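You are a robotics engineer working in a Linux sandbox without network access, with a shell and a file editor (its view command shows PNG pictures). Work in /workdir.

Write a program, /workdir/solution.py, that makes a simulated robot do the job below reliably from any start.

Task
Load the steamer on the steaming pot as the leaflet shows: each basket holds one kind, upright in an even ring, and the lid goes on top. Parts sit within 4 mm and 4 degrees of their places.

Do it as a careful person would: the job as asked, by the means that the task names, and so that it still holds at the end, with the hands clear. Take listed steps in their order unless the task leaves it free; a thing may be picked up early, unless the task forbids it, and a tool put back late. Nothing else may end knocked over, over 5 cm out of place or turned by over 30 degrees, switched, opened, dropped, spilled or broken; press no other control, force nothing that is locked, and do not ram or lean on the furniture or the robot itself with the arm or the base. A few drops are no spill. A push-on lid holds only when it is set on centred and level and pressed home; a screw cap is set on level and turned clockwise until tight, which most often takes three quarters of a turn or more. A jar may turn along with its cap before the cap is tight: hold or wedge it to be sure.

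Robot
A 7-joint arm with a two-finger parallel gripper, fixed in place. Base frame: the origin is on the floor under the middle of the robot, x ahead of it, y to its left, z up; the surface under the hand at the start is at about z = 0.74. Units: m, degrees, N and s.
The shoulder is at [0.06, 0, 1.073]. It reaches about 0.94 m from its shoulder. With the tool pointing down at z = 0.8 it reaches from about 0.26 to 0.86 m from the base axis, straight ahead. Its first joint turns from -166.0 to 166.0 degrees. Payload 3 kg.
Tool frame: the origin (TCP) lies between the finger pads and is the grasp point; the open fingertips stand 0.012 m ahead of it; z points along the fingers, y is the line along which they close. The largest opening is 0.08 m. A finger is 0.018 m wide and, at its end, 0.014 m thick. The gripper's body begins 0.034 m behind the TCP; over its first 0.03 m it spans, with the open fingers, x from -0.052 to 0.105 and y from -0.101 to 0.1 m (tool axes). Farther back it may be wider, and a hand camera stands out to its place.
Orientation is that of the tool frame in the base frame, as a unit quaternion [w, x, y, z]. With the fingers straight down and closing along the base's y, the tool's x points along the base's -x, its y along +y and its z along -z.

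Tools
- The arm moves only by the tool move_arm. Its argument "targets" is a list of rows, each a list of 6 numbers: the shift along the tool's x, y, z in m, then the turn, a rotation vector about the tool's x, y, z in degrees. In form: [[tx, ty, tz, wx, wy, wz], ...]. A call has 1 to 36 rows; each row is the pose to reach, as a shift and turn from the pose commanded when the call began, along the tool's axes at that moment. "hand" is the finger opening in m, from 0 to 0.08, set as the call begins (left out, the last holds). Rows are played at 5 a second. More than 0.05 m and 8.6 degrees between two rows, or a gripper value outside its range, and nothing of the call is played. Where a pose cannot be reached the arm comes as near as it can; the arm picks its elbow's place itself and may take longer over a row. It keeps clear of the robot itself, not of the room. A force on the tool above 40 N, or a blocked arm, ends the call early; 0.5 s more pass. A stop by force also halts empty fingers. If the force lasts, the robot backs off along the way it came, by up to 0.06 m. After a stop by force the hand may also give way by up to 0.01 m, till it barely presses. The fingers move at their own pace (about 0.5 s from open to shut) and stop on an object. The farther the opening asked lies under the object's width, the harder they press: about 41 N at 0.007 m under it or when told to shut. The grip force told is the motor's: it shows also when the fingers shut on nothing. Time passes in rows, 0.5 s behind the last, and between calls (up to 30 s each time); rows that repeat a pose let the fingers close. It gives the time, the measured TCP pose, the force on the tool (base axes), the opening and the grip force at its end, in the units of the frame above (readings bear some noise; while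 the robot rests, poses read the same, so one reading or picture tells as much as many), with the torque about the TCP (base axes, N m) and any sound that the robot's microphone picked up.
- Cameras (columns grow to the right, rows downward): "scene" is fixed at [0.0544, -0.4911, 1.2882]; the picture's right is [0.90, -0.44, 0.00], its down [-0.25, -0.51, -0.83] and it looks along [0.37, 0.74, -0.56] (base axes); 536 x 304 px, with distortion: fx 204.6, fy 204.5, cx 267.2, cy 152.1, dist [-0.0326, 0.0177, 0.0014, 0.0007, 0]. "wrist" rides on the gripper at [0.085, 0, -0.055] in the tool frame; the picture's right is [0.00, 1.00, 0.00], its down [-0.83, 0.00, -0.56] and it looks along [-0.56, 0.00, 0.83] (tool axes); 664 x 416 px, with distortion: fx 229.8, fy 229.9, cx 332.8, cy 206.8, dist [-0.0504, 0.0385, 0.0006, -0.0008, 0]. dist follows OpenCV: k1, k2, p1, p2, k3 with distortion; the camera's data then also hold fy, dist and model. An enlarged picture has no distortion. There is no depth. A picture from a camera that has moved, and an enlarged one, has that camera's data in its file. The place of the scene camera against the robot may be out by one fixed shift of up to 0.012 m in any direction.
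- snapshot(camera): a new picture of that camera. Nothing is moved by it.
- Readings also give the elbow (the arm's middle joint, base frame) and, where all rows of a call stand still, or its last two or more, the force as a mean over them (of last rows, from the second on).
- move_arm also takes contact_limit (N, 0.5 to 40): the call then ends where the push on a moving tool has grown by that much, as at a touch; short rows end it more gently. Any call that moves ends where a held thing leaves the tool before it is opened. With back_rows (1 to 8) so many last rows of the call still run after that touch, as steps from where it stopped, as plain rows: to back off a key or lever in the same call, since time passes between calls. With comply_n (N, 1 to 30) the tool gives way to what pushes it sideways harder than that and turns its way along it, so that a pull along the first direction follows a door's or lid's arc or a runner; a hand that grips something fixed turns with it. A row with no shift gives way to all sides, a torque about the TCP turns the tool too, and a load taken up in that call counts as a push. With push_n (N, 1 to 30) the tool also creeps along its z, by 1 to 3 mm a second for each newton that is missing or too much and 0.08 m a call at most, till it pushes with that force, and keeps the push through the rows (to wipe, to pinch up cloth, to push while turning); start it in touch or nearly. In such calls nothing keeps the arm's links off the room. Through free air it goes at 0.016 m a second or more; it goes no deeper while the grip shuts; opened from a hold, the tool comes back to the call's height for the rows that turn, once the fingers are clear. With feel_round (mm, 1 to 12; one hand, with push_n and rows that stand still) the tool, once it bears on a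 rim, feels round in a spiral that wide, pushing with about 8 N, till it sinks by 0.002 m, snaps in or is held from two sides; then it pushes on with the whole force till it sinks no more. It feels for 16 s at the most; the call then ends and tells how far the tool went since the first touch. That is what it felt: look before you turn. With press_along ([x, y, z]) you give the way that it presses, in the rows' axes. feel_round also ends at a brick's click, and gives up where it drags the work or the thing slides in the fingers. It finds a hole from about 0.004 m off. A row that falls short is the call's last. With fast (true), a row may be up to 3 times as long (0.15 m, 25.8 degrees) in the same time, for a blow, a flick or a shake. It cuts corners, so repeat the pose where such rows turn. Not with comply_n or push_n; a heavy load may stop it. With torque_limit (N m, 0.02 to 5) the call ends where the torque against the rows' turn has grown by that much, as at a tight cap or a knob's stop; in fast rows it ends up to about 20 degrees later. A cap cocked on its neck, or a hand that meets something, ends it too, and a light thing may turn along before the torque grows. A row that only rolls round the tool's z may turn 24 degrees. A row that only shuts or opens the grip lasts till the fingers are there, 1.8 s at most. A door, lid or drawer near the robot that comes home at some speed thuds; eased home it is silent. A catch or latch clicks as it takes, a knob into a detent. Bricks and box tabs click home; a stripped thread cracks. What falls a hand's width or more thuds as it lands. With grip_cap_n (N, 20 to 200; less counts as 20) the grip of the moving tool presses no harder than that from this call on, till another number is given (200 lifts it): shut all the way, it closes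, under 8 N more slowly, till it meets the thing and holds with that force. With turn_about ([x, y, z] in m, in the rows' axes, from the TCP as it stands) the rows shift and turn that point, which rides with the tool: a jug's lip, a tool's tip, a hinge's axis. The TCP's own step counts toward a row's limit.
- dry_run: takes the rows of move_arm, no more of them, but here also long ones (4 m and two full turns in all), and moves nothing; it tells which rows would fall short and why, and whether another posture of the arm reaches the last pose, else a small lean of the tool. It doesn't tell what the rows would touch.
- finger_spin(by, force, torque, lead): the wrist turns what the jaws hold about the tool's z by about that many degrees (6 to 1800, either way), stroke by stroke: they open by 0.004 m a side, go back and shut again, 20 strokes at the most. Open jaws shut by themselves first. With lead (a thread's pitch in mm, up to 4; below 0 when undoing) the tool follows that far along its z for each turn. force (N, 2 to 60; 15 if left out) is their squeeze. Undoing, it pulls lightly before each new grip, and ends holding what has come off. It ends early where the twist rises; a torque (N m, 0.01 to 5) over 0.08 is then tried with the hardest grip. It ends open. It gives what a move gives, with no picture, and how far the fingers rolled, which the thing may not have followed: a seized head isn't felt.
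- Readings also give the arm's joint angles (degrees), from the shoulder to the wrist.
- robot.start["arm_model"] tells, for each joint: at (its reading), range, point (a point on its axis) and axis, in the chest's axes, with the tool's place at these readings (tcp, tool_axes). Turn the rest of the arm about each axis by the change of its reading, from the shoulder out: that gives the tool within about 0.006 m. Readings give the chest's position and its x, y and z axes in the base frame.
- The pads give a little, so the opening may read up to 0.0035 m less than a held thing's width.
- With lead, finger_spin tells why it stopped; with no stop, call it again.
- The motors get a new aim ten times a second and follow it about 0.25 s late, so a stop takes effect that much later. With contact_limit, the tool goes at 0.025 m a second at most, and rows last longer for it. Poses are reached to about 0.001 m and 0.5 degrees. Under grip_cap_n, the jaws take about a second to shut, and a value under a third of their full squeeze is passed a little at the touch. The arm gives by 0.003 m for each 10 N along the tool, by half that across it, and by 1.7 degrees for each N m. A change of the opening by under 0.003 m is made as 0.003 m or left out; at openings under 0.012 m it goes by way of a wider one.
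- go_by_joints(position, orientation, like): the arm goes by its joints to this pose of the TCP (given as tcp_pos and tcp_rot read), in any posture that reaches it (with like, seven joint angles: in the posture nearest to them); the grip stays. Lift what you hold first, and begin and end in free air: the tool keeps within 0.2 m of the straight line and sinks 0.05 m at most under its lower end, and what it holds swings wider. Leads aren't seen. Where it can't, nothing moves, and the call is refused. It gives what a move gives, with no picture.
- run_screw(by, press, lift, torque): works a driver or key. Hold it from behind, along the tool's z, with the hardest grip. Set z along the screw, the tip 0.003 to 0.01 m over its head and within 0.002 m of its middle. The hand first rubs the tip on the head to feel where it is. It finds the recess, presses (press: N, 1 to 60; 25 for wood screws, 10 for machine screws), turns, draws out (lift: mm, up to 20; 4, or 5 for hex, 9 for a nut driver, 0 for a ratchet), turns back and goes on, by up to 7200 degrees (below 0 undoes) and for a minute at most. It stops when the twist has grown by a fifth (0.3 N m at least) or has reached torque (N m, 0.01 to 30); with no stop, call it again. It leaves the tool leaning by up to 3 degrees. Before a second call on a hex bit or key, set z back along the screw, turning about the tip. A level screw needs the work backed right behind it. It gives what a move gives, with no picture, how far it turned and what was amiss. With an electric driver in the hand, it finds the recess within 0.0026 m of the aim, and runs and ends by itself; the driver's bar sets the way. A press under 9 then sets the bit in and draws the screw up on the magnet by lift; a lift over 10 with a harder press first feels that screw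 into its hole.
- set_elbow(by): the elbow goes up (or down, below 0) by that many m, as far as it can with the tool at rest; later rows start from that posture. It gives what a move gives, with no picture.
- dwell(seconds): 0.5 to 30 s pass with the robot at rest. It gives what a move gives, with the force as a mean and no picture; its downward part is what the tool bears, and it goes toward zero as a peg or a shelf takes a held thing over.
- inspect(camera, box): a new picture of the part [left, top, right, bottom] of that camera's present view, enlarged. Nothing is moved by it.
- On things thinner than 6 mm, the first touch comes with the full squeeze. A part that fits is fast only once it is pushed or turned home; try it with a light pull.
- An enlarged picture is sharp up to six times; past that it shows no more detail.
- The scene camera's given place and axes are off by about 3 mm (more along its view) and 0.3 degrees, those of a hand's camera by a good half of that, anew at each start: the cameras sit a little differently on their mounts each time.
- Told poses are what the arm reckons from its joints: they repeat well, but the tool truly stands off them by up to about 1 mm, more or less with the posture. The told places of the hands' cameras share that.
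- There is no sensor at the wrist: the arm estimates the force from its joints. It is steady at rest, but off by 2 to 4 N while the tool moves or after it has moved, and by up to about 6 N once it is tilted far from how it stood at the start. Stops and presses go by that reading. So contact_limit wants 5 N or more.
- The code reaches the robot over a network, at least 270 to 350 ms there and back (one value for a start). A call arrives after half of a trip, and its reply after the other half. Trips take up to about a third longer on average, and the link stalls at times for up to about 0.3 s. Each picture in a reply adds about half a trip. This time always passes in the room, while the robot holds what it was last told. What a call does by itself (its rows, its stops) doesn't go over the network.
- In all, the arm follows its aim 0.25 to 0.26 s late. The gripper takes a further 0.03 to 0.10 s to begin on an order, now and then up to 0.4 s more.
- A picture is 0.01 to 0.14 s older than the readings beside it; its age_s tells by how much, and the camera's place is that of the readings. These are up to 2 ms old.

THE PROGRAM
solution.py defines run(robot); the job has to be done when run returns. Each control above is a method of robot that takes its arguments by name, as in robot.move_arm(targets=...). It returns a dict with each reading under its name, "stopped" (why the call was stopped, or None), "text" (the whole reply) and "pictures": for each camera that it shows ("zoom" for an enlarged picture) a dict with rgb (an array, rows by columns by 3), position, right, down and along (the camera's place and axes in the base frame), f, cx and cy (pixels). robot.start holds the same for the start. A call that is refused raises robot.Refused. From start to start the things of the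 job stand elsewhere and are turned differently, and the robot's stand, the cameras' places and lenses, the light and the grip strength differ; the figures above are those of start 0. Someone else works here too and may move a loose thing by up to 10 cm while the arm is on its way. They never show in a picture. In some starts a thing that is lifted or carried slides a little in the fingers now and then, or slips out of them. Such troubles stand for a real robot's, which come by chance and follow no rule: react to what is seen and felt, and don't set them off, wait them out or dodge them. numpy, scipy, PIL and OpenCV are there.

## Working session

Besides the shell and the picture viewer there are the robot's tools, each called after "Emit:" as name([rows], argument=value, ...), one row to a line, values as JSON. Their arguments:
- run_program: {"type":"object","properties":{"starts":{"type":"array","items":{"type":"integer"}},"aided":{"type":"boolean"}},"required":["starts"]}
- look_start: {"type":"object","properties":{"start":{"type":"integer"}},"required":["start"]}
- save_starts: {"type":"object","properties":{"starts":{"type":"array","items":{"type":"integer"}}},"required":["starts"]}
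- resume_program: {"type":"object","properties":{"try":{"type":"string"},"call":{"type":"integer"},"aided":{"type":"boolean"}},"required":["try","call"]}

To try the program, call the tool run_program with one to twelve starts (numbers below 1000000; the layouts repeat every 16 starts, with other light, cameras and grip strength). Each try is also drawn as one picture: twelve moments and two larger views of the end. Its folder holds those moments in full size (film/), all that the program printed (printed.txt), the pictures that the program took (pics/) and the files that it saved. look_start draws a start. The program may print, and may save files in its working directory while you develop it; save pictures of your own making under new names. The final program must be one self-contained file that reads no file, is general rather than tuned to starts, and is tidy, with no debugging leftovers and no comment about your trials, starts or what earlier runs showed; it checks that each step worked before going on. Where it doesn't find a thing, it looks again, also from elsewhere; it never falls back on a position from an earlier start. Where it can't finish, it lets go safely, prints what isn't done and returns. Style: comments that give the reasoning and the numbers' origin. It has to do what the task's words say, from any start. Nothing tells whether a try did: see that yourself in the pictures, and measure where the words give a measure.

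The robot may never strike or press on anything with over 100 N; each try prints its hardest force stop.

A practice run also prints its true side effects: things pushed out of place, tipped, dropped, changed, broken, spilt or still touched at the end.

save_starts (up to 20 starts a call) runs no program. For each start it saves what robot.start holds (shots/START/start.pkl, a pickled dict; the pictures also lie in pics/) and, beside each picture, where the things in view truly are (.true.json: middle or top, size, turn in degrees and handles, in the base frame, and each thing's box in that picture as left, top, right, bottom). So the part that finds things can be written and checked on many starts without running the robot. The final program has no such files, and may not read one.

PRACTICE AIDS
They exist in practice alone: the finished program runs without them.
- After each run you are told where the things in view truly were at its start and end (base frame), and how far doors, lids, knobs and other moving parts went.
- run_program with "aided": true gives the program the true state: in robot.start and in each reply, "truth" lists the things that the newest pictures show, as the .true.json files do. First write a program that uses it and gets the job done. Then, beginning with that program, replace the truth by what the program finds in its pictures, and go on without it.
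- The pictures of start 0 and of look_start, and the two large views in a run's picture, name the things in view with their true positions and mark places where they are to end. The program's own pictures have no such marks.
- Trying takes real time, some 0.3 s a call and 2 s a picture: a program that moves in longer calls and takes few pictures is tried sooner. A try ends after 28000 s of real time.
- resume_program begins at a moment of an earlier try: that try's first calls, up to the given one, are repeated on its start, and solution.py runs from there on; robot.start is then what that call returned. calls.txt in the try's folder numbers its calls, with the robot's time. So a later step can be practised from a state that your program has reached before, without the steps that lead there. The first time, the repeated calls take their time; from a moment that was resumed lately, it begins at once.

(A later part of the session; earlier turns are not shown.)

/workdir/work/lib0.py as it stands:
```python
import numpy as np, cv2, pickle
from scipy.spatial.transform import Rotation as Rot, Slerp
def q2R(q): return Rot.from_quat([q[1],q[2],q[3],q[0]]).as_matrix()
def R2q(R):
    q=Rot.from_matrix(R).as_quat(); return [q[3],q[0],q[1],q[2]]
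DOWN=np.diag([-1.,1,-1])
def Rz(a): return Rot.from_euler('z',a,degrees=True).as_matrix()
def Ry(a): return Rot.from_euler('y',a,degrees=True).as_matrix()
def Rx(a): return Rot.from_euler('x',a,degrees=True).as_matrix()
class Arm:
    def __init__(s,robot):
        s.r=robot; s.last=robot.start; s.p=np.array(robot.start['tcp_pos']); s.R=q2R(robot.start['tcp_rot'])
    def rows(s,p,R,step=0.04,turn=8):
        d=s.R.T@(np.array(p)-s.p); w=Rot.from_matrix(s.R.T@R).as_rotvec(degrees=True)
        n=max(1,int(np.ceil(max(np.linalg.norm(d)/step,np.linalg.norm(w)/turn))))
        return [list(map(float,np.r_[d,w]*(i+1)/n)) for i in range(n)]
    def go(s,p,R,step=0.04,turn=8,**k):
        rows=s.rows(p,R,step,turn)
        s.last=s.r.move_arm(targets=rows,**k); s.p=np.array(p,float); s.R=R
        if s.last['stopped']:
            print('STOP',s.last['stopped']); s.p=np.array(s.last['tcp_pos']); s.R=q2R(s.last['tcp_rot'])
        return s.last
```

View /workdir/work/a.png

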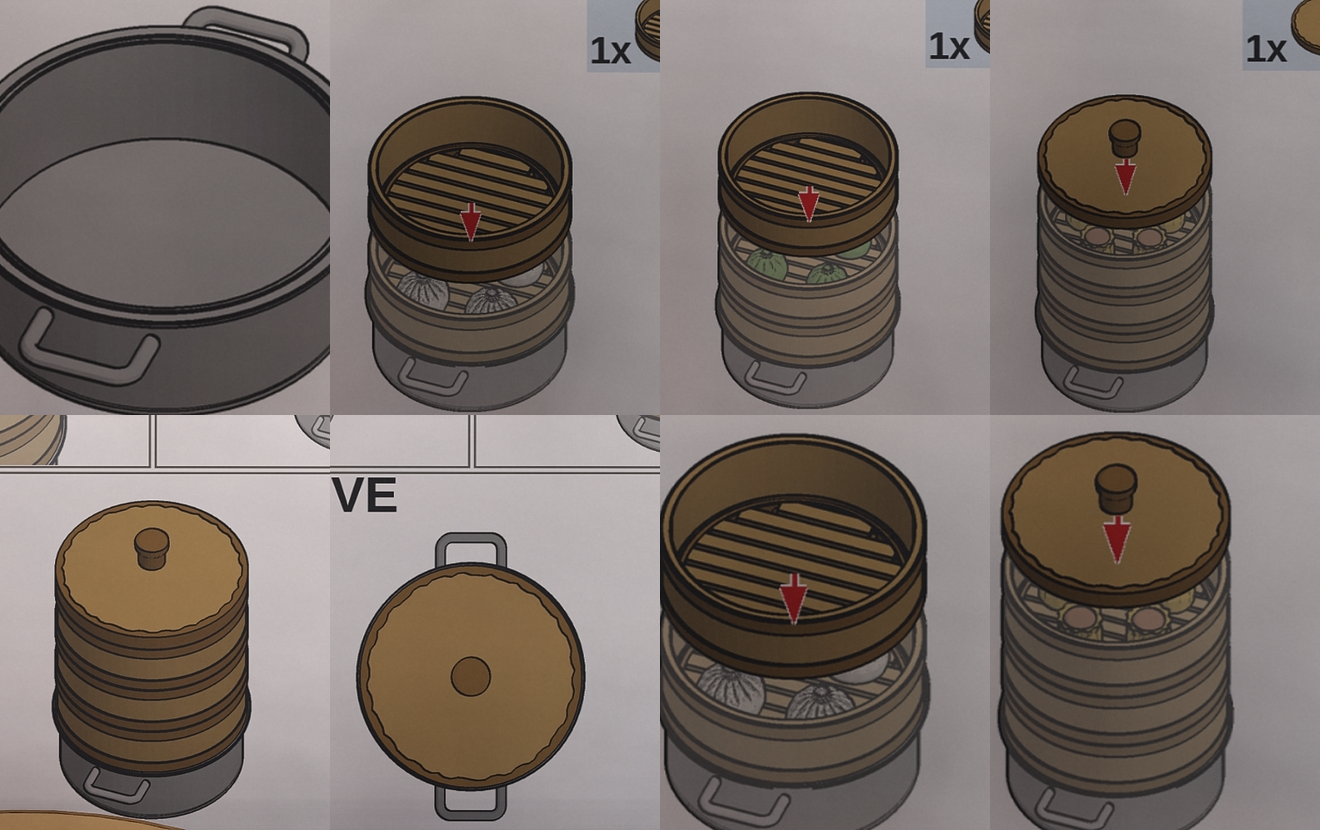

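```bash
cd /workdir; cat work/lib0.py > solution.py; cat >> solution.py <<'E'
def run(robot):
    a=Arm(robot)
    Z=[[0]*6]
    def show(tag,r): print(tag,r['time'],r['tcp_pos'],'F',r['force'],'gap',r['finger_gap'],'grip',r['grip_force'],r['stopped'], [l for l in r['text'].split('\n') if 'sound' in l or 'heard' in l])
    for name,p,w,yaw in [('white',[0.394,0.087,0.756],0.042,90),('green',[0.378,-0.243,0.764],0.038,90),('yellow',[0.478,-0.436,0.756],0.031,0)]:
        R=Rz(yaw-0.0)@DOWN
        p=np.array(p)
        a.go([a.p[0],a.p[1],0.9],a.R)
        a.go(p+[0,0,0.13],R,hand=0.07)
        r=a.go(p,R,step=0.02); show(name+' down',r)
        robot.inspect(camera='wrist',box=[332-110,300-69,332+110,300+69])
        for d in [0.001,0,-0.001,-0.002]:
            r=robot.move_arm(targets=Z*3,hand=w+0.008)
            r=robot.move_arm(targets=Z*4,hand=w+d); show(f'{name} ask {w+d:.4f}',r)
        r=a.go(p+[0,0,0.05],R,step=0.015); show('lift',r)
        r=robot.inspect(camera='wrist',box=[332-110,300-69,332+110,300+69])
        print([t for t in r['truth'] if name in t['name']])
        r=a.go(p,R,step=0.015); show('down',r)
        r=robot.move_arm(targets=Z*3,hand=0.06); show('open',r)
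        a.go(p+[0,0,0.1],R)
E
cat > work/last.sh <<'E'
ls -d /workdir/runs/* | tail -${1:-1}
E
```

```text
(no output)
```

Emit:
run_program(starts=[1], aided=true)

```text
start 1: the program ran to its end; ended at 92 s after 51 calls; force stops 0; side effects: none; picture: runs/005_start1/film.png
truly, at the start (base frame, m): steaming pot middle [0.555, 0.018, 0.77], turned -96.0 degrees; bamboo basket middle [0.622, 0.224, 0.768], turned -85.0 degrees; white bun middle [0.493, -0.269, 0.766], turned -13.0 degrees; white bun middle [0.325, -0.076, 0.756], turned 165.0 degrees; white bun middle [0.394, 0.087, 0.756], turned -113.0 degrees; white bun middle [0.711, -0.193, 0.756], turned 13.0 degrees; bamboo basket middle [0.618, 0.438, 0.768], turned -22.0 degrees; round green dumpling middle [0.387, -0.323, 0.764], turned 129.0 degrees; round green dumpling middle [0.4, -0.088, 0.76], turned -12.0 degrees; round green dumpling middle [0.326, -0.143, 0.754], turned -106.0 degrees; round green dumpling middle [0.378, -0.243, 0.764], turned -9.0 degrees; bamboo basket middle [0.397, 0.231, 0.768], turned -9.0 degrees; open yellow dumpling middle [0.348, -0.451, 0.755], turned -154.0 degrees; open yellow dumpling middle [0.478, -0.436, 0.755], turned -162.0 degrees; open yellow dumpling middle [0.554, -0.262, 0.765], turned 27.0 degrees; open yellow dumpling middle [0.696, -0.274, 0.755], turned -153.0 degrees
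truly, at the end (base frame, m): steaming pot middle [0.555, 0.018, 0.77], turned -96.0 degrees; bamboo basket middle [0.622, 0.224, 0.768], turned -85.0 degrees; white bun middle [0.493, -0.269, 0.766], turned -13.0 degrees; white bun middle [0.325, -0.076, 0.756], turned 165.0 degrees; white bun middle [0.393, 0.087, 0.756], turned -113.0 degrees; white bun middle [0.711, -0.193, 0.756], turned 13.0 degrees; bamboo basket middle [0.618, 0.438, 0.768], turned -22.0 degrees; round green dumpling middle [0.387, -0.323, 0.764], turned 129.0 degrees; round green dumpling middle [0.4, -0.089, 0.76], turned -12.0 degrees; round green dumpling middle [0.326, -0.143, 0.754], turned -106.0 degrees; round green dumpling middle [0.378, -0.243, 0.764], turned -10.0 degrees; bamboo basket middle [0.397, 0.231, 0.768], turned -9.0 degrees; open yellow dumpling middle [0.348, -0.451, 0.755], turned -154.0 degrees; open yellow dumpling middle [0.389, -0.482, 0.755], turned -167.0 degrees; open yellow dumpling middle [0.554, -0.262, 0.765], turned 27.0 degrees; open yellow dumpling middle [0.577, -0.337, 0.765], turned 18.0 degrees
.2 None []
green ask 0.0380 43.5 [0.3782, -0.2431, 0.7647] F [1.9, -0.7, -0.6] gap 0.0383 grip 0.0 None []
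green ask 0.0370 51.7 [0.3782, -0.2431, 0.7647] F [2.1, -0.7, -0.6] gap 0.0375 grip 0.3 None []
green ask 0.0360 55.5 [0.3782, -0.2431, 0.7647] F [2.0, -0.7, -0.6] gap 0.0348 grip 1.7 None []
lift 57.1 [0.3781, -0.2422, 0.8144] F [1.4, 0.1, -1.4] gap 0.0348 grip 2.0 None []
[{'name': 'round green dumpling', 'centre': [0.387, -0.323, 0.764], 'size': [0.038, 0.038, 0.029], 'yaw': 129.0, 'tilt': 0, 'foot_top_z': [0.75, 0.779]}, {'name': 'round green dumpling', 'centre': [0.4, -0.089, 0.76], 'size': [0.038, 0.038, 0.029], 'yaw': -12.0, 'tilt': 36, 'foot_top_z': [0.734, 0.785]}, {'name': 'round green dumpling', 'centre': [0.326, -0.143, 0.754], 'size': [0.038, 0.038, 0.029], 'yaw': -106.0, 'tilt': 0, 'foot_top_z': [0.74, 0.769]}, {'name': 'round green dumpling', 'centre': [0.378, -0.242, 0.814], 'size': [0.038, 0.038, 0.029], 'yaw': -9.0, 'tilt': 0, 'foot_top_z': [0.799, 0.828]}]
down 59.4 [0.3786, -0.2431, 0.7643] F [0.6, -1.0, -0.8] gap 0.0348 grip 1.9 None []
open 61.2 [0.3786, -0.2432, 0.7641] F [0.3, -1.1, -0.7] gap 0.0597 grip 0.0 None []
yellow down 69.9 [0.4785, -0.4359, 0.757] F [1.7, -0.7, 0.3] gap 0.0697 grip 0.0 None []
yellow ask 0.0320 74.0 [0.4784, -0.4359, 0.7569] F [1.6, -0.7, 0.2] gap 0.0316 grip 0.0 None []
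yellow ask 0.0310 77.6 [0.4784, -0.4359, 0.7569] F [1.6, -0.7, 0.2] gap 0.0308 grip 0.1 None []
yellow ask 0.0300 81.2 [0.4784, -0.4359, 0.7569] F [1.6, -0.7, 0.2] gap 0.0297 grip 0.0 None []
yellow ask 0.0290 84.6 [0.4784, -0.4359, 0.7569] F [1.6, -0.7, 0.3] gap 0.0286 grip 0.0 None []
lift 86.3 [0.4779, -0.4359, 0.8071] F [1.6, -1.1, 0.4] gap 0.0286 grip 0.0 None []
[{'name': 'open yellow dumpling', 'centre': [0.348, -0.451, 0.755], 'size': [0.031, 0.031, 0.031], 'yaw': -154.0, 'tilt': 0, 'foot_top_z': [0.74, 0.771]}, {'name': 'open yellow dumpling', 'centre': [0.389, -0.482, 0.755], 'size': [0.031, 0.031, 0.031], 'yaw': -167.0, 'tilt': 0, 'foot_top_z': [0.74, 0.771]}, {'name': 'open yellow dumpling', 'centre': [0.554, -0.262, 0.765], 'size': [0.031, 0.031, 0.031], 'yaw': 27.0, 'tilt': 0, 'foot_top_z': [0.75, 0.781]}, {'name': 'open yellow dumpling', 'centre': [0.696, -0.274, 0.755], 'size': [0.031, 0.031, 0.031], 'yaw': -153.0, 'tilt': 0, 'foot_top_z': [0.74, 0.771]}]
down 88.7 [0.4785, -0.4356, 0.7569] F [0.3, -1.3, 0.1] gap 0.0286 grip 0.0 None []
open 90.3 [0.4781, -0.4358, 0.7568] F [0.4, -1.8, 0.1] gap 0.0597 grip 0.0 None []
```

```bash
cd /workdir; grep -v "^\[{" runs/005_start1/printed.txt | head -12; python3 - <<'E'
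import cv2,glob,numpy as np
f=sorted(glob.glob('/workdir/runs/005_start1/pics/*zoom*.png')); print(len(f))
ims=[cv2.imread(x) for x in f]
cv2.imwrite('work/a.png',np.vstack([np.hstack(ims[0:2]),np.hstack(ims[2:4])]))
E
```

```text
white down 7.3 [0.3947, 0.0867, 0.7557] F [1.1, -0.5, 0.5] gap 0.0699 grip 0.0 None []
white ask 0.0430 11.3 [0.3945, 0.0866, 0.7561] F [1.1, -0.5, 0.5] gap 0.0429 grip 0.0 None []
white ask 0.0420 14.9 [0.3945, 0.0866, 0.7561] F [1.0, -0.4, 0.5] gap 0.0421 grip 0.1 None []
white ask 0.0410 18.4 [0.3945, 0.0866, 0.7561] F [1.1, -0.5, 0.6] gap 0.041 grip 0.4 None []
white ask 0.0400 22.0 [0.3945, 0.0866, 0.7561] F [1.0, -0.5, 0.5] gap 0.0405 grip 0.4 None []
lift 23.7 [0.3935, 0.0871, 0.8055] F [1.6, -1.2, -2.2] gap 0.0405 grip 0.7 None []
down 26.0 [0.3945, 0.0866, 0.7559] F [-0.1, -0.5, 1.7] gap 0.0405 grip 1.0 None []
open 27.7 [0.3939, 0.0876, 0.756] F [-0.1, -0.8, 1.7] gap 0.0605 grip 0.0 None []
green down 35.8 [0.3784, -0.2429, 0.7643] F [2.1, -0.4, -0.5] gap 0.0705 grip 0.0 None []
green ask 0.0390 39.9 [0.3782, -0.243, 0.7647] F [1.9, -0.7, -0.6] gap 0.0394 grip 0.2 None []
green ask 0.0380 43.5 [0.3782, -0.2431, 0.7647] F [1.9, -0.7, -0.6] gap 0.0383 grip 0.0 None []
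green ask 0.0370 51.7 [0.3782, -0.2431, 0.7647] F [2.1, -0.7, -0.6] gap 0.0375 grip 0.3 None []
6
```

View /workdir/work/a.png

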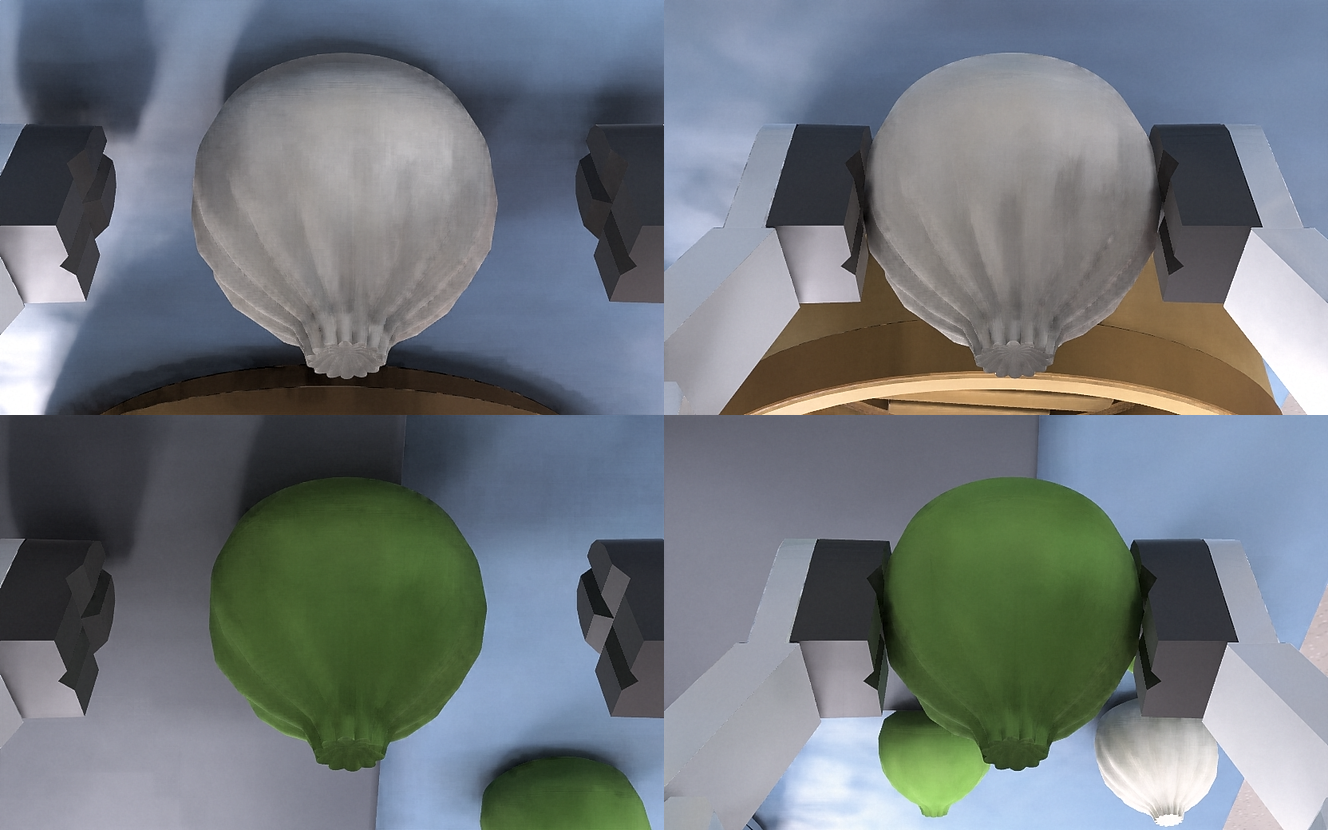

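```bash
cd /workdir; cat work/lib0.py > solution.py; cat >> solution.py <<'E'
def proj(pic,P):
    d=np.array(P)-pic['position']; x,y,z=d@pic['right'],d@pic['down'],d@pic['along']
    return pic['cx']+pic['f']*x/z, pic['cy']+pic['f']*y/z
def run(robot):
    a=Arm(robot)
    Z=[[0]*6]
    sc=robot.start['pictures']['scene']
    def zoom(P,h):
        u,v=proj(sc,P); return robot.inspect(camera='scene',box=[max(0,u-h*1.76),max(0,v-h),min(535,u+h*1.76),min(303,v+h)])
    def show(tag,r): print(tag,r['time'],r['tcp_pos'],'F',r['force'],'T',r['wrist_torque'],'gap',r['finger_gap'],'grip',r['grip_force'],r['stopped'], [l for l in r['text'].split('\n') if 'sound' in l or 'heard' in l])
    def tr(r,n): print([(t['centre'],t['yaw'],t['tilt'],t['foot_top_z']) for t in r['truth'] if n in t['name']])
    def find(n,p):
        r=robot.snapshot(camera='scene')
        return min([t for t in r['truth'] if n in t['name']],key=lambda t:np.linalg.norm(np.array(t['centre'][:2])-p[:2]))
    for name,p,w,yaw in [('white',[0.394,0.087,0.756],0.042,90),('yellow',[0.348,-0.451,0.756],0.031,0)]:
        R=Rz(yaw-0.0)@DOWN
        p=np.array(p)
        a.go([a.p[0],a.p[1],0.9],a.R)
        a.go(p+[0,0,0.13],R,hand=0.07)
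        p[:2]=find(name,p)['centre'][:2]
        a.go(p+[0,0,0.05],R,hand=0.07)
        r=a.go(p,R,step=0.02); show(name+' down',r)
        robot.inspect(camera='wrist',box=[332-110,300-69,332+110,300+69])
        for d in [-0.003,-0.005,-0.007]:
            r=robot.move_arm(targets=Z*1,hand=w+0.008)
            r=robot.move_arm(targets=Z*1,hand=w+d); show(f'{name} ask {w+d:.4f}',r)
            if r['grip_force']>4: break
        r=robot.move_arm(targets=Z,hand=0.06); show('open',r)
        a.go(p+[0,0,0.13],R)
    pot=np.array([0.555,0.018]); 
    for i,(c,ang) in enumerate([([0.622,0.224],180),([0.397,0.231],-90),([0.618,0.438],180)]):
        a.go([a.p[0],a.p[1],1.05],a.R)
        e=np.array([np.cos(np.radians(ang)),np.sin(np.radians(ang))])
        R=Rz(ang-90 if ang==180 else ang+90)@DOWN
        a.go([*(c+0.075*e),1.0],R,hand=0.04)
        a.go([*(c+0.075*e),0.84],R,hand=0.04)
        t=find('basket',np.array(c)); c=np.array(t['centre'][:2])
        a.go([*(c+0.075*e),0.83],R)
        r=a.go([*(c+0.075*e),0.781],R,step=0.02); show('at basket',r)
        r=robot.move_arm(targets=Z,hand=0.0); show('grip',r)
        robot.snapshot(camera='wrist')
        r=a.go([*(c+0.075*e),1.0],R,step=0.03); show('lift',r)
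        r=robot.snapshot(camera='wrist'); tr(r,'basket')
        if i==0:
            p0=a.p.copy()
            a.go([0.42,-0.42,1.22],R); zoom([0.49,-0.42,1.22],50)
            a.go([0.42,-0.42,1.2],Ry(-20)@Rx(-55)@R); r=zoom([0.49,-0.42,1.2],60); tr(r,'basket')
            a.go([0.42,-0.42,1.22],R); a.go(p0,R)
        a.go([*(pot+0.075*e),1.0],R)
        a.go([*(pot+0.075*e),0.781+0.06+0.056*i+0.01],R,step=0.03)
        r=a.go(a.p+[0,0,-0.04],R,step=0.004,contact_limit=6); show('set',r)
        r=robot.snapshot(camera='wrist'); tr(r,'basket')
        r=robot.move_arm(targets=Z,hand=0.03); show('open',r)
        a.go(a.p+[0,0,0.08],R)
        r=robot.snapshot(camera='wrist'); tr(r,'basket'); tr(r,'pot')
    a.go([0.42,0.43,1.05],DOWN); a.go([0.42,0.43,0.9],DOWN)
    r=robot.snapshot(camera='wrist'); print(r['truth'])
    zoom([0.555,0.018,0.86],28)
E
```

```text
(no output)
```

Emit:
run_program(starts=[1], aided=true)

```text
start 1: the program ran to its end; ended at 140 s after 87 calls; force stops 0; side effects: none; picture: runs/006_start1/film.png
truly, at the start (base frame, m): steaming pot middle [0.555, 0.018, 0.77], turned -96.0 degrees; bamboo basket middle [0.622, 0.224, 0.768], turned -85.0 degrees; white bun middle [0.493, -0.269, 0.766], turned -13.0 degrees; white bun middle [0.325, -0.076, 0.756], turned 165.0 degrees; white bun middle [0.394, 0.087, 0.756], turned -113.0 degrees; white bun middle [0.711, -0.193, 0.756], turned 13.0 degrees; bamboo basket middle [0.618, 0.438, 0.768], turned -22.0 degrees; round green dumpling middle [0.387, -0.323, 0.764], turned 129.0 degrees; round green dumpling middle [0.4, -0.088, 0.76], turned -12.0 degrees; round green dumpling middle [0.326, -0.143, 0.754], turned -106.0 degrees; round green dumpling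 middle [0.378, -0.243, 0.764], turned -9.0 degrees; bamboo basket middle [0.397, 0.231, 0.768], turned -9.0 degrees; open yellow dumpling middle [0.348, -0.451, 0.755], turned -154.0 degrees; open yellow dumpling middle [0.478, -0.436, 0.755], turned -162.0 degrees; open yellow dumpling middle [0.554, -0.262, 0.765], turned 27.0 degrees; open yellow dumpling middle [0.696, -0.274, 0.755], turned -153.0 degrees
truly, at the end (base frame, m): steaming pot middle [0.555, 0.019, 0.77], turned -96.0 degrees; bamboo basket middle [0.555, 0.018, 0.82], turned -82.0 degrees; white bun middle [0.493, -0.269, 0.766], turned -13.0 degrees; white bun middle [0.325, -0.076, 0.756], turned 165.0 degrees; white bun middle [0.393, 0.087, 0.756], turned -113.0 degrees; white bun middle [0.711, -0.193, 0.756], turned 13.0 degrees; bamboo basket middle [0.554, 0.016, 0.916], turned -24.0 degrees; round green dumpling middle [0.387, -0.323, 0.764], turned 129.0 degrees; round green dumpling middle [0.4, -0.088, 0.76], turned -12.0 degrees; round green dumpling middle [0.326, -0.143, 0.754], turned -106.0 degrees; round green dumpling middle [0.378, -0.243, 0.764], turned -9.0 degrees; bamboo basket middle [0.555, 0.015, 0.868], turned -9.0 degrees; open yellow dumpling middle [0.348, -0.45, 0.755], turned -155.0 degrees; open yellow dumpling middle [0.478, -0.436, 0.755], turned -162.0 degrees; open yellow dumpling middle [0.554, -0.262, 0.765], turned 27.0 degrees; open yellow dumpling middle [0.696, -0.274, 0.755], turned -153.0 degrees
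 0.916], -24.0, 0, [0.888, 0.944]), ([0.555, 0.015, 0.868], -9.0, 0, [0.84, 0.896])]
[([0.555, 0.019, 0.77], -96.0, 0, [0.74, 0.8])]
[{'name': 'steaming pot', 'centre': [0.555, 0.019, 0.77], 'size': [0.164, 0.212, 0.06], 'yaw': -96.0, 'tilt': 0, 'foot_top_z': [0.74, 0.8]}, {'name': 'bamboo basket', 'centre': [0.555, 0.018, 0.82], 'size': [0.158, 0.158, 0.056], 'yaw': -82.0, 'tilt': 0, 'foot_top_z': [0.792, 0.848]}, {'name': 'white bun', 'centre': [0.493, -0.269, 0.766], 'size': [0.042, 0.042, 0.032], 'yaw': -13.0, 'tilt': 0, 'foot_top_z': [0.75, 0.782]}, {'name': 'white bun', 'centre': [0.325, -0.076, 0.756], 'size': [0.042, 0.042, 0.032], 'yaw': 165.0, 'tilt': 0, 'foot_top_z': [0.74, 0.772]}, {'name': 'white bun', 'centre': [0.393, 0.087, 0.756], 'size': [0.042, 0.042, 0.032], 'yaw': -113.0, 'tilt': 0, 'foot_top_z': [0.74, 0.772]}, {'name': 'white bun', 'centre': [0.711, -0.193, 0.756], 'size': [0.042, 0.042, 0.032], 'yaw': 13.0, 'tilt': 0, 'foot_top_z': [0.74, 0.772]}, {'name': 'bamboo basket', 'centre': [0.554, 0.016, 0.916], 'size': [0.158, 0.158, 0.056], 'yaw': -24.0, 'tilt': 0, 'foot_top_z': [0.888, 0.944]}, {'name': 'round green dumpling', 'centre': [0.387, -0.323, 0.764], 'size': [0.038, 0.038, 0.029], 'yaw': 129.0, 'tilt': 0, 'foot_top_z': [0.75, 0.779]}, {'name': 'round green dumpling', 'centre': [0.4, -0.088, 0.76], 'size': [0.038, 0.038, 0.029], 'yaw': -12.0, 'tilt': 37, 'foot_top_z': [0.734, 0.785]}, {'name': 'round green dumpling', 'centre': [0.326, -0.143, 0.754], 'size': [0.038, 0.038, 0.029], 'yaw': -106.0, 'tilt': 0, 'foot_top_z': [0.74, 0.769]}, {'name': 'round green dumpling', 'centre': [0.378, -0.243, 0.764], 'size': [0.038, 0.038, 0.029], 'yaw': -9.0, 'tilt': 0, 'foot_top_z': [0.75, 0.779]}, {'name': 'bamboo basket', 'centre': [0.555, 0.015, 0.868],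 'size': [0.158, 0.158, 0.056], 'yaw': -9.0, 'tilt': 0, 'foot_top_z': [0.84, 0.896]}, {'name': 'open yellow dumpling', 'centre': [0.348, -0.45, 0.755], 'size': [0.031, 0.031, 0.031], 'yaw': -155.0, 'tilt': 0, 'foot_top_z': [0.74, 0.771]}, {'name': 'open yellow dumpling', 'centre': [0.478, -0.436, 0.755], 'size': [0.031, 0.031, 0.031], 'yaw': -162.0, 'tilt': 0, 'foot_top_z': [0.74, 0.771]}, {'name': 'open yellow dumpling', 'centre': [0.554, -0.262, 0.765], 'size': [0.031, 0.031, 0.031], 'yaw': 27.0, 'tilt': 0, 'foot_top_z': [0.75, 0.781]}, {'name': 'open yellow dumpling', 'centre': [0.696, -0.274, 0.755], 'size': [0.031, 0.031, 0.031], 'yaw': -153.0, 'tilt': 0, 'foot_top_z': [0.74, 0.771]}]
```

```bash
cd /workdir; grep -v "^\[{" runs/006_start1/printed.txt | grep -v "^\[(" | cut -c1-200; grep "^\[(" runs/006_start1/printed.txt | head -5 | cut -c1-200; python3 - <<'E'
import cv2,glob,numpy as np
f=sorted(glob.glob('/workdir/runs/006_start1/pics/*zoom*.png')); print(f)
w=sorted(glob.glob('/workdir/runs/006_start1/pics/*wrist*.png')); print([x[-13:] for x in w])
ims=[cv2.resize(cv2.imread(x),(664,400)) for x in f]
W=[cv2.resize(cv2.imread(x),(664,400)) for x in w]
cv2.imwrite('work/a.png',np.vstack([np.hstack([ims[1],ims[4]]),np.hstack(ims[2:4]),np.hstack([W[2],W[-1]])]))
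E
```

```text
white down 8.5 [0.394, 0.087, 0.7562] F [0.3, 0.0, 0.5] T [0.19, -0.05, 0.01] gap 0.0699 grip 0.0 None []
white ask 0.0390 11.5 [0.3939, 0.0866, 0.7562] F [0.2, -0.2, 0.5] T [0.17, -0.01, 0.0] gap 0.0397 grip 1.0 None []
white ask 0.0370 14.6 [0.3939, 0.0866, 0.7562] F [0.3, -0.1, 0.7] T [0.19, 0.0, -0.01] gap 0.0378 grip 1.8 None []
white ask 0.0350 17.0 [0.3939, 0.0866, 0.7562] F [0.2, -0.1, 0.5] T [0.16, -0.02, 0.0] gap 0.0367 grip 4.1 None []
open 18.3 [0.3939, 0.0866, 0.7562] F [0.2, -0.1, 0.5] T [0.17, -0.01, -0.01] gap 0.0597 grip 0.0 None []
yellow down 28.2 [0.3485, -0.4511, 0.7567] F [0.7, -1.3, 1.0] T [0.28, 0.04, 0.02] gap 0.0697 grip 0.0 None []
yellow ask 0.0280 31.4 [0.3484, -0.4509, 0.7564] F [0.5, -1.8, 1.2] T [0.29, -0.04, 0.02] gap 0.0286 grip 2.4 None []
yellow ask 0.0260 34.0 [0.3485, -0.4508, 0.7565] F [0.5, -1.7, 1.4] T [0.3, -0.05, 0.02] gap 0.0273 grip 4.2 None []
open 35.2 [0.3484, -0.4508, 0.7565] F [0.5, -1.8, 0.9] T [0.3, -0.06, 0.02] gap 0.0602 grip 0.0 None []
at basket 48.5 [0.5472, 0.2242, 0.7811] F [0.8, -0.8, -0.8] T [0.21, -0.03, 0.14] gap 0.0402 grip 0.0 None []
grip 50.0 [0.5471, 0.224, 0.7811] F [1.1, -1.2, -0.6] T [0.25, -0.13, 0.08] gap 0.0057 grip 25.0 None []
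lift 53.1 [0.5465, 0.224, 1.0001] F [1.3, -0.1, -1.1] T [0.11, 0.02, -0.08] gap 0.0057 grip 25.4 None []
STOP stopped in row 7: the force on the tool changed by as much as was asked; the commanded pose now lies on the row's line, as far along as the tool got
set 76.6 [0.4806, 0.0181, 0.8341] F [0.0, -1.3, -0.8] T [0.19, -0.01, -0.07] gap 0.0051 grip 24.8 stopped in row 7: the force on the tool changed by as much as was asked; the commanded pose now lies o
open 78.5 [0.4805, 0.0181, 0.834] F [0.5, -0.6, 0.1] T [0.18, -0.06, -0.03] gap 0.03 grip 0.0 None []
at basket 90.5 [0.3969, 0.1561, 0.7807] F [0.9, -0.6, -0.3] T [0.37, 0.02, -0.05] gap 0.04 grip 0.1 None []
grip 91.8 [0.3969, 0.1559, 0.781] F [0.6, -0.8, -0.3] T [0.5, -0.03, -0.01] gap 0.0051 grip 25.1 None []
lift 95.1 [0.3969, 0.1555, 1.0004] F [0.6, -0.5, -0.8] T [0.16, -0.16, 0.03] gap 0.0051 grip 24.8 None []
STOP stopped in row 9: the force on the tool changed by as much as was asked; the commanded pose now lies on the row's line, as far along as the tool got
set 102.3 [0.556, -0.057, 0.8813] F [-0.2, -0.9, 1.9] T [0.2, -0.22, 0.14] gap 0.0051 grip 25.2 stopped in row 9: the force on the tool changed by as much as was asked; the commanded pose now lies on 
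open 104.2 [0.5553, -0.0561, 0.8813] F [0.0, -1.1, 1.3] T [0.35, -0.19, 0.15] gap 0.03 grip 0.1 None []
at basket 116.7 [0.5416, 0.4384, 0.7811] F [1.6, 1.0, 0.2] T [0.2, -0.05, 0.06] gap 0.04 grip 0.1 None []
grip 117.9 [0.5416, 0.4386, 0.7813] F [1.8, 1.7, 1.5] T [0.16, -0.2, 0.03] gap 0.0059 grip 24.9 None []
lift 121.0 [0.5421, 0.4377, 0.9995] F [2.3, 0.6, -1.2] T [0.17, 0.37, 0.01] gap 0.0059 grip 25.0 None []
STOP stopped in row 11: the force on the tool changed by as much as was asked; the commanded pose now lies on the row's line, as far along as the tool got
set 129.3 [0.4792, 0.018, 0.9287] F [1.6, 0.5, 0.8] T [0.12, 0.21, -0.01] gap 0.0057 grip 24.9 stopped in row 11: the force on the tool changed by as much as was asked; the commanded pose now lies on 
open 131.2 [0.4794, 0.0182, 0.929] F [2.0, 1.0, 0.4] T [0.17, 0.17, -0.07] gap 0.0297 grip 0.0 None []
[([0.621, 0.227, 0.986], -84.0, 0, [0.958, 1.015]), ([0.618, 0.438, 0.768], -22.0, 0, [0.74, 0.796]), ([0.397, 0.231, 0.768], -9.0, 0, [0.74, 0.796])]
[([0.495, -0.428, 1.216], -103.0, 57, [1.119, 1.312]), ([0.618, 0.438, 0.768], -22.0, 0, [0.74, 0.796]), ([0.397, 0.231, 0.768], -9.0, 0, [0.74, 0.796])]
[([0.555, 0.021, 0.82], -81.0, 0, [0.792, 0.848]), ([0.618, 0.438, 0.768], -22.0, 0, [0.74, 0.796]), ([0.397, 0.231, 0.768], -9.0, 0, [0.74, 0.796])]
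[([0.555, 0.021, 0.82], -81.0, 0, [0.792, 0.848]), ([0.618, 0.438, 0.768], -22.0, 0, [0.74, 0.796]), ([0.397, 0.231, 0.768], -9.0, 0, [0.74, 0.796])]
[([0.555, 0.019, 0.77], -96.0, 0, [0.74, 0.8])]
['/workdir/runs/006_start1/pics/006_zoom.png', '/workdir/runs/006_start1/pics/023_zoom.png', '/workdir/runs/006_start1/pics/046_zoom.png', '/workdir/runs/006_start1/pics/048_zoom.png', '/workdir/runs/006_start1/pics/106_zoom.png']
['000_wrist.png', '040_wrist.png', '043_wrist.png', '057_wrist.png', '060_wrist.png', '070_wrist.png', '073_wrist.png', '078_wrist.png', '081_wrist.png', '090_wrist.png', '093_wrist.png', '098_wrist.png', '101_wrist.png', '105_wrist.png']
```

View /workdir/work/a.png

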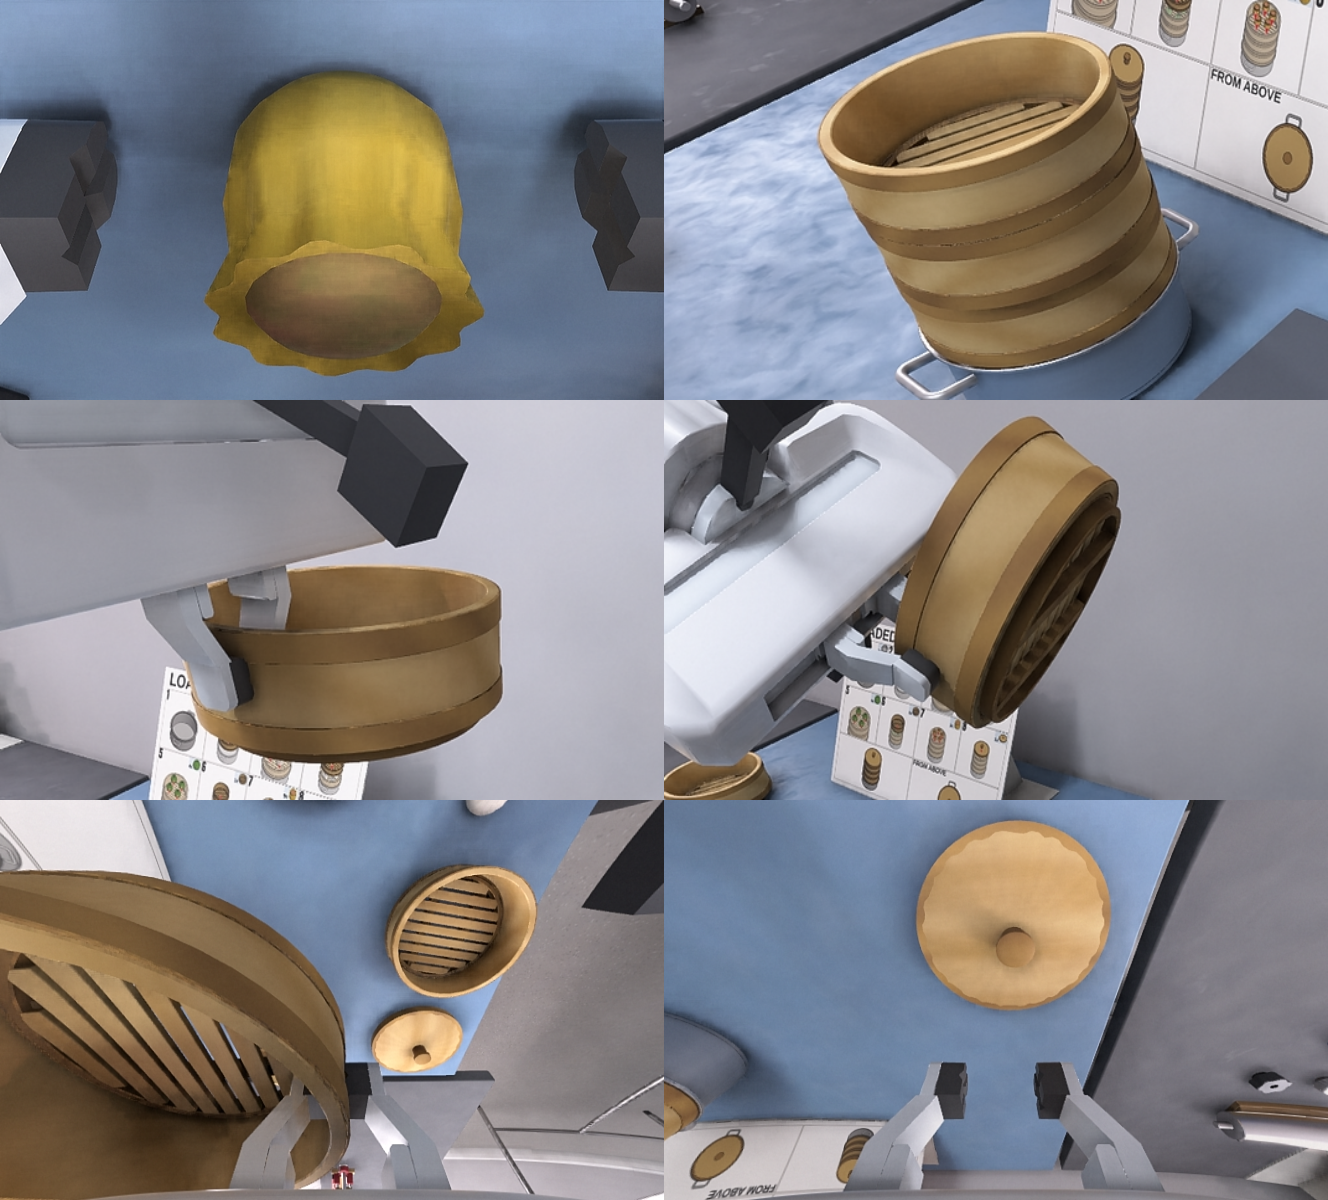

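```bash
cd /workdir; cat work/lib0.py > solution.py; cat >> solution.py <<'E'
import json,time
CAM=np.array([0.085,0,-0.055]); SH=np.array([0.06,0,0])
def proj(pic,P):
    d=np.array(P)-pic['position']; x,y,z=d@pic['right'],d@pic['down'],d@pic['along']
    return pic['cx']+pic['f']*x/z, pic['cy']+pic['f']*y/z
def run(robot):
    a=Arm(robot); log=[]; t0=time.time()
    state={'yaw':0.0,'tilt':0.0}
    def pose(yaw,tilt): return Rz(yaw)@Ry(-tilt)@DOWN
    def go(p,yaw,tilt=0,**k):
        p=np.array(p,float); p0=a.p; y0,t0=state['yaw'],state['tilt']
        az=lambda q:np.arctan2(q[1],q[0]-.06); rr=lambda q:np.hypot(q[1],q[0]-.06)
        n=int(max(1,(np.linalg.norm(p-p0)*1.3)/0.04,(abs(yaw-y0)+abs(tilt-t0))/8))+1
        P=[]
        for i in range(1,n+1):
            s=i/n; A=az(p0)+(az(p)-az(p0))*s; r=rr(p0)+(rr(p)-rr(p0))*s
            P.append((np.array([.06+r*np.cos(A),r*np.sin(A),p0[2]+(p[2]-p0[2])*s]),pose(y0+(yaw-y0)*s,t0+(tilt-t0)*s)))
        while P:
            Q,P=P[:30],P[30:]
            rows=[list(map(float,np.r_[a.R.T@(q-a.p),Rot.from_matrix(a.R.T@R).as_rotvec(degrees=True)])) for q,R in Q[:20]]
            P=Q[20:]+P; Q=Q[:20]
            r=robot.move_arm(targets=rows,**k); a.p,a.R=Q[-1]
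            if r['stopped'] or np.linalg.norm(a.p-r['tcp_pos'])>0.003: print('STOP',r['text']); a.p=np.array(r['tcp_pos']); a.R=q2R(r['tcp_rot'])
        state.update(yaw=yaw,tilt=tilt); a.last=r
        print(np.round(p,3),round(yaw),round(tilt),r['joint angles'],r['elbow'])
        return r
    def keep(tag,r,cam):
        log.append(dict(tag=tag,pic=r['pictures'][cam],truth=r.get('truth'),tcp=a.last['tcp_pos'],rot=a.last['tcp_rot'],gap=a.last['finger_gap'])); return r
    things={}
    go([a.p[0],a.p[1],1.12],0)
    azs=[-50,0,50] if a.p[1]<0 else [50,0,-50]
    for az in azs:
        R=pose(az,-22); cam=SH+[0.48*np.cos(np.radians(az)),0.48*np.sin(np.radians(az)),1.22]
        go(cam-R@CAM,az,-22)
        r=keep('survey',robot.snapshot(camera='wrist'),'wrist')
        for t in r['truth']: things[t['name'],tuple(t['centre'])]=t
    pic=r['pictures']['wrist']
    def zoom(tag,P,size):
        r=a.last; R=q2R(r['tcp_rot']); C=np.array([[0,1,0],[-0.8282,0,-0.5603],[-0.5603,0,0.8282]])
        d=C@(R.T@(np.array(P)-r['tcp_pos'])-CAM); u,v=332+230*d[0]/d[2],207+230*d[1]/d[2]; h=max(35,230*size/d[2])
        return keep(tag,robot.inspect(camera='wrist',box=[max(0,u-h),max(0,v-h),min(663,u+h),min(415,v+h)]),'zoom')
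    pot=[t for t in things.values() if 'pot' in t['name']][0]['centre']
    az=np.degrees(np.arctan2(pot[1],pot[0]-.06))
    for rel in [-90,0,90,180]:
        R=pose(az+rel,-10); al=R@[-.56,0,.83]; cam=np.array([pot[0],pot[1],0.8])-0.27*al
        go(cam-R@CAM,az+rel,-10); zoom('pot',[pot[0],pot[1],0.79],0.105)
    go([a.p[0],a.p[1],1.1],az,0)
    for t in things.values():
        c=np.array(t['centre']); az=np.degrees(np.arctan2(c[1],c[0]-.06)); rad=np.hypot(c[1],c[0]-.06)
        if 'pot' in t['name']: continue
        if 'basket' in t['name']:
            R=pose(az,-10); al=R@[-.56,0,.83]; cam=c-0.33*al
            if rad>0.75: R=pose(az,0); cam=c-0.36*(R@[-.56,0,.83])
            go(cam-R@CAM,az,-10 if rad<=0.75 else 0); zoom('basket',c,0.1); keep('wide',robot.snapshot(camera='wrist'),'wrist'); continue
    go([a.p[0],a.p[1],1.1],az,0)
    n=0
    for t in things.values():
        c=np.array(t['centre']); az=np.degrees(np.arctan2(c[1],c[0]-.06)); rad=np.hypot(c[1],c[0]-.06)
        if 'pot' in t['name'] or 'basket' in t['name']: continue
        n+=1
        if t['tilt']==0 and n%3: continue
        for rel in [-60,60]:
            R=pose(az+rel,0); e=R@[-1,0,0]
            back=0.0 if rad<0.76 else 0.04 if rad<0.8 else 0.09
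            p=c-back*np.array([np.cos(np.radians(az)),np.sin(np.radians(az)),0])-0.04*e+[0,0,0.085]
            go([a.p[0],a.p[1],max(a.p[2],0.87)],state['yaw']); go([p[0],p[1],0.87],az+rel); go(p,az+rel); zoom(t['name'],c,0.04)
    go([a.p[0],a.p[1],1.0],state['yaw'])
    pickle.dump(log,open('log.pkl','wb')); print('real',time.time()-t0)
E
```

```text
(no output)
```

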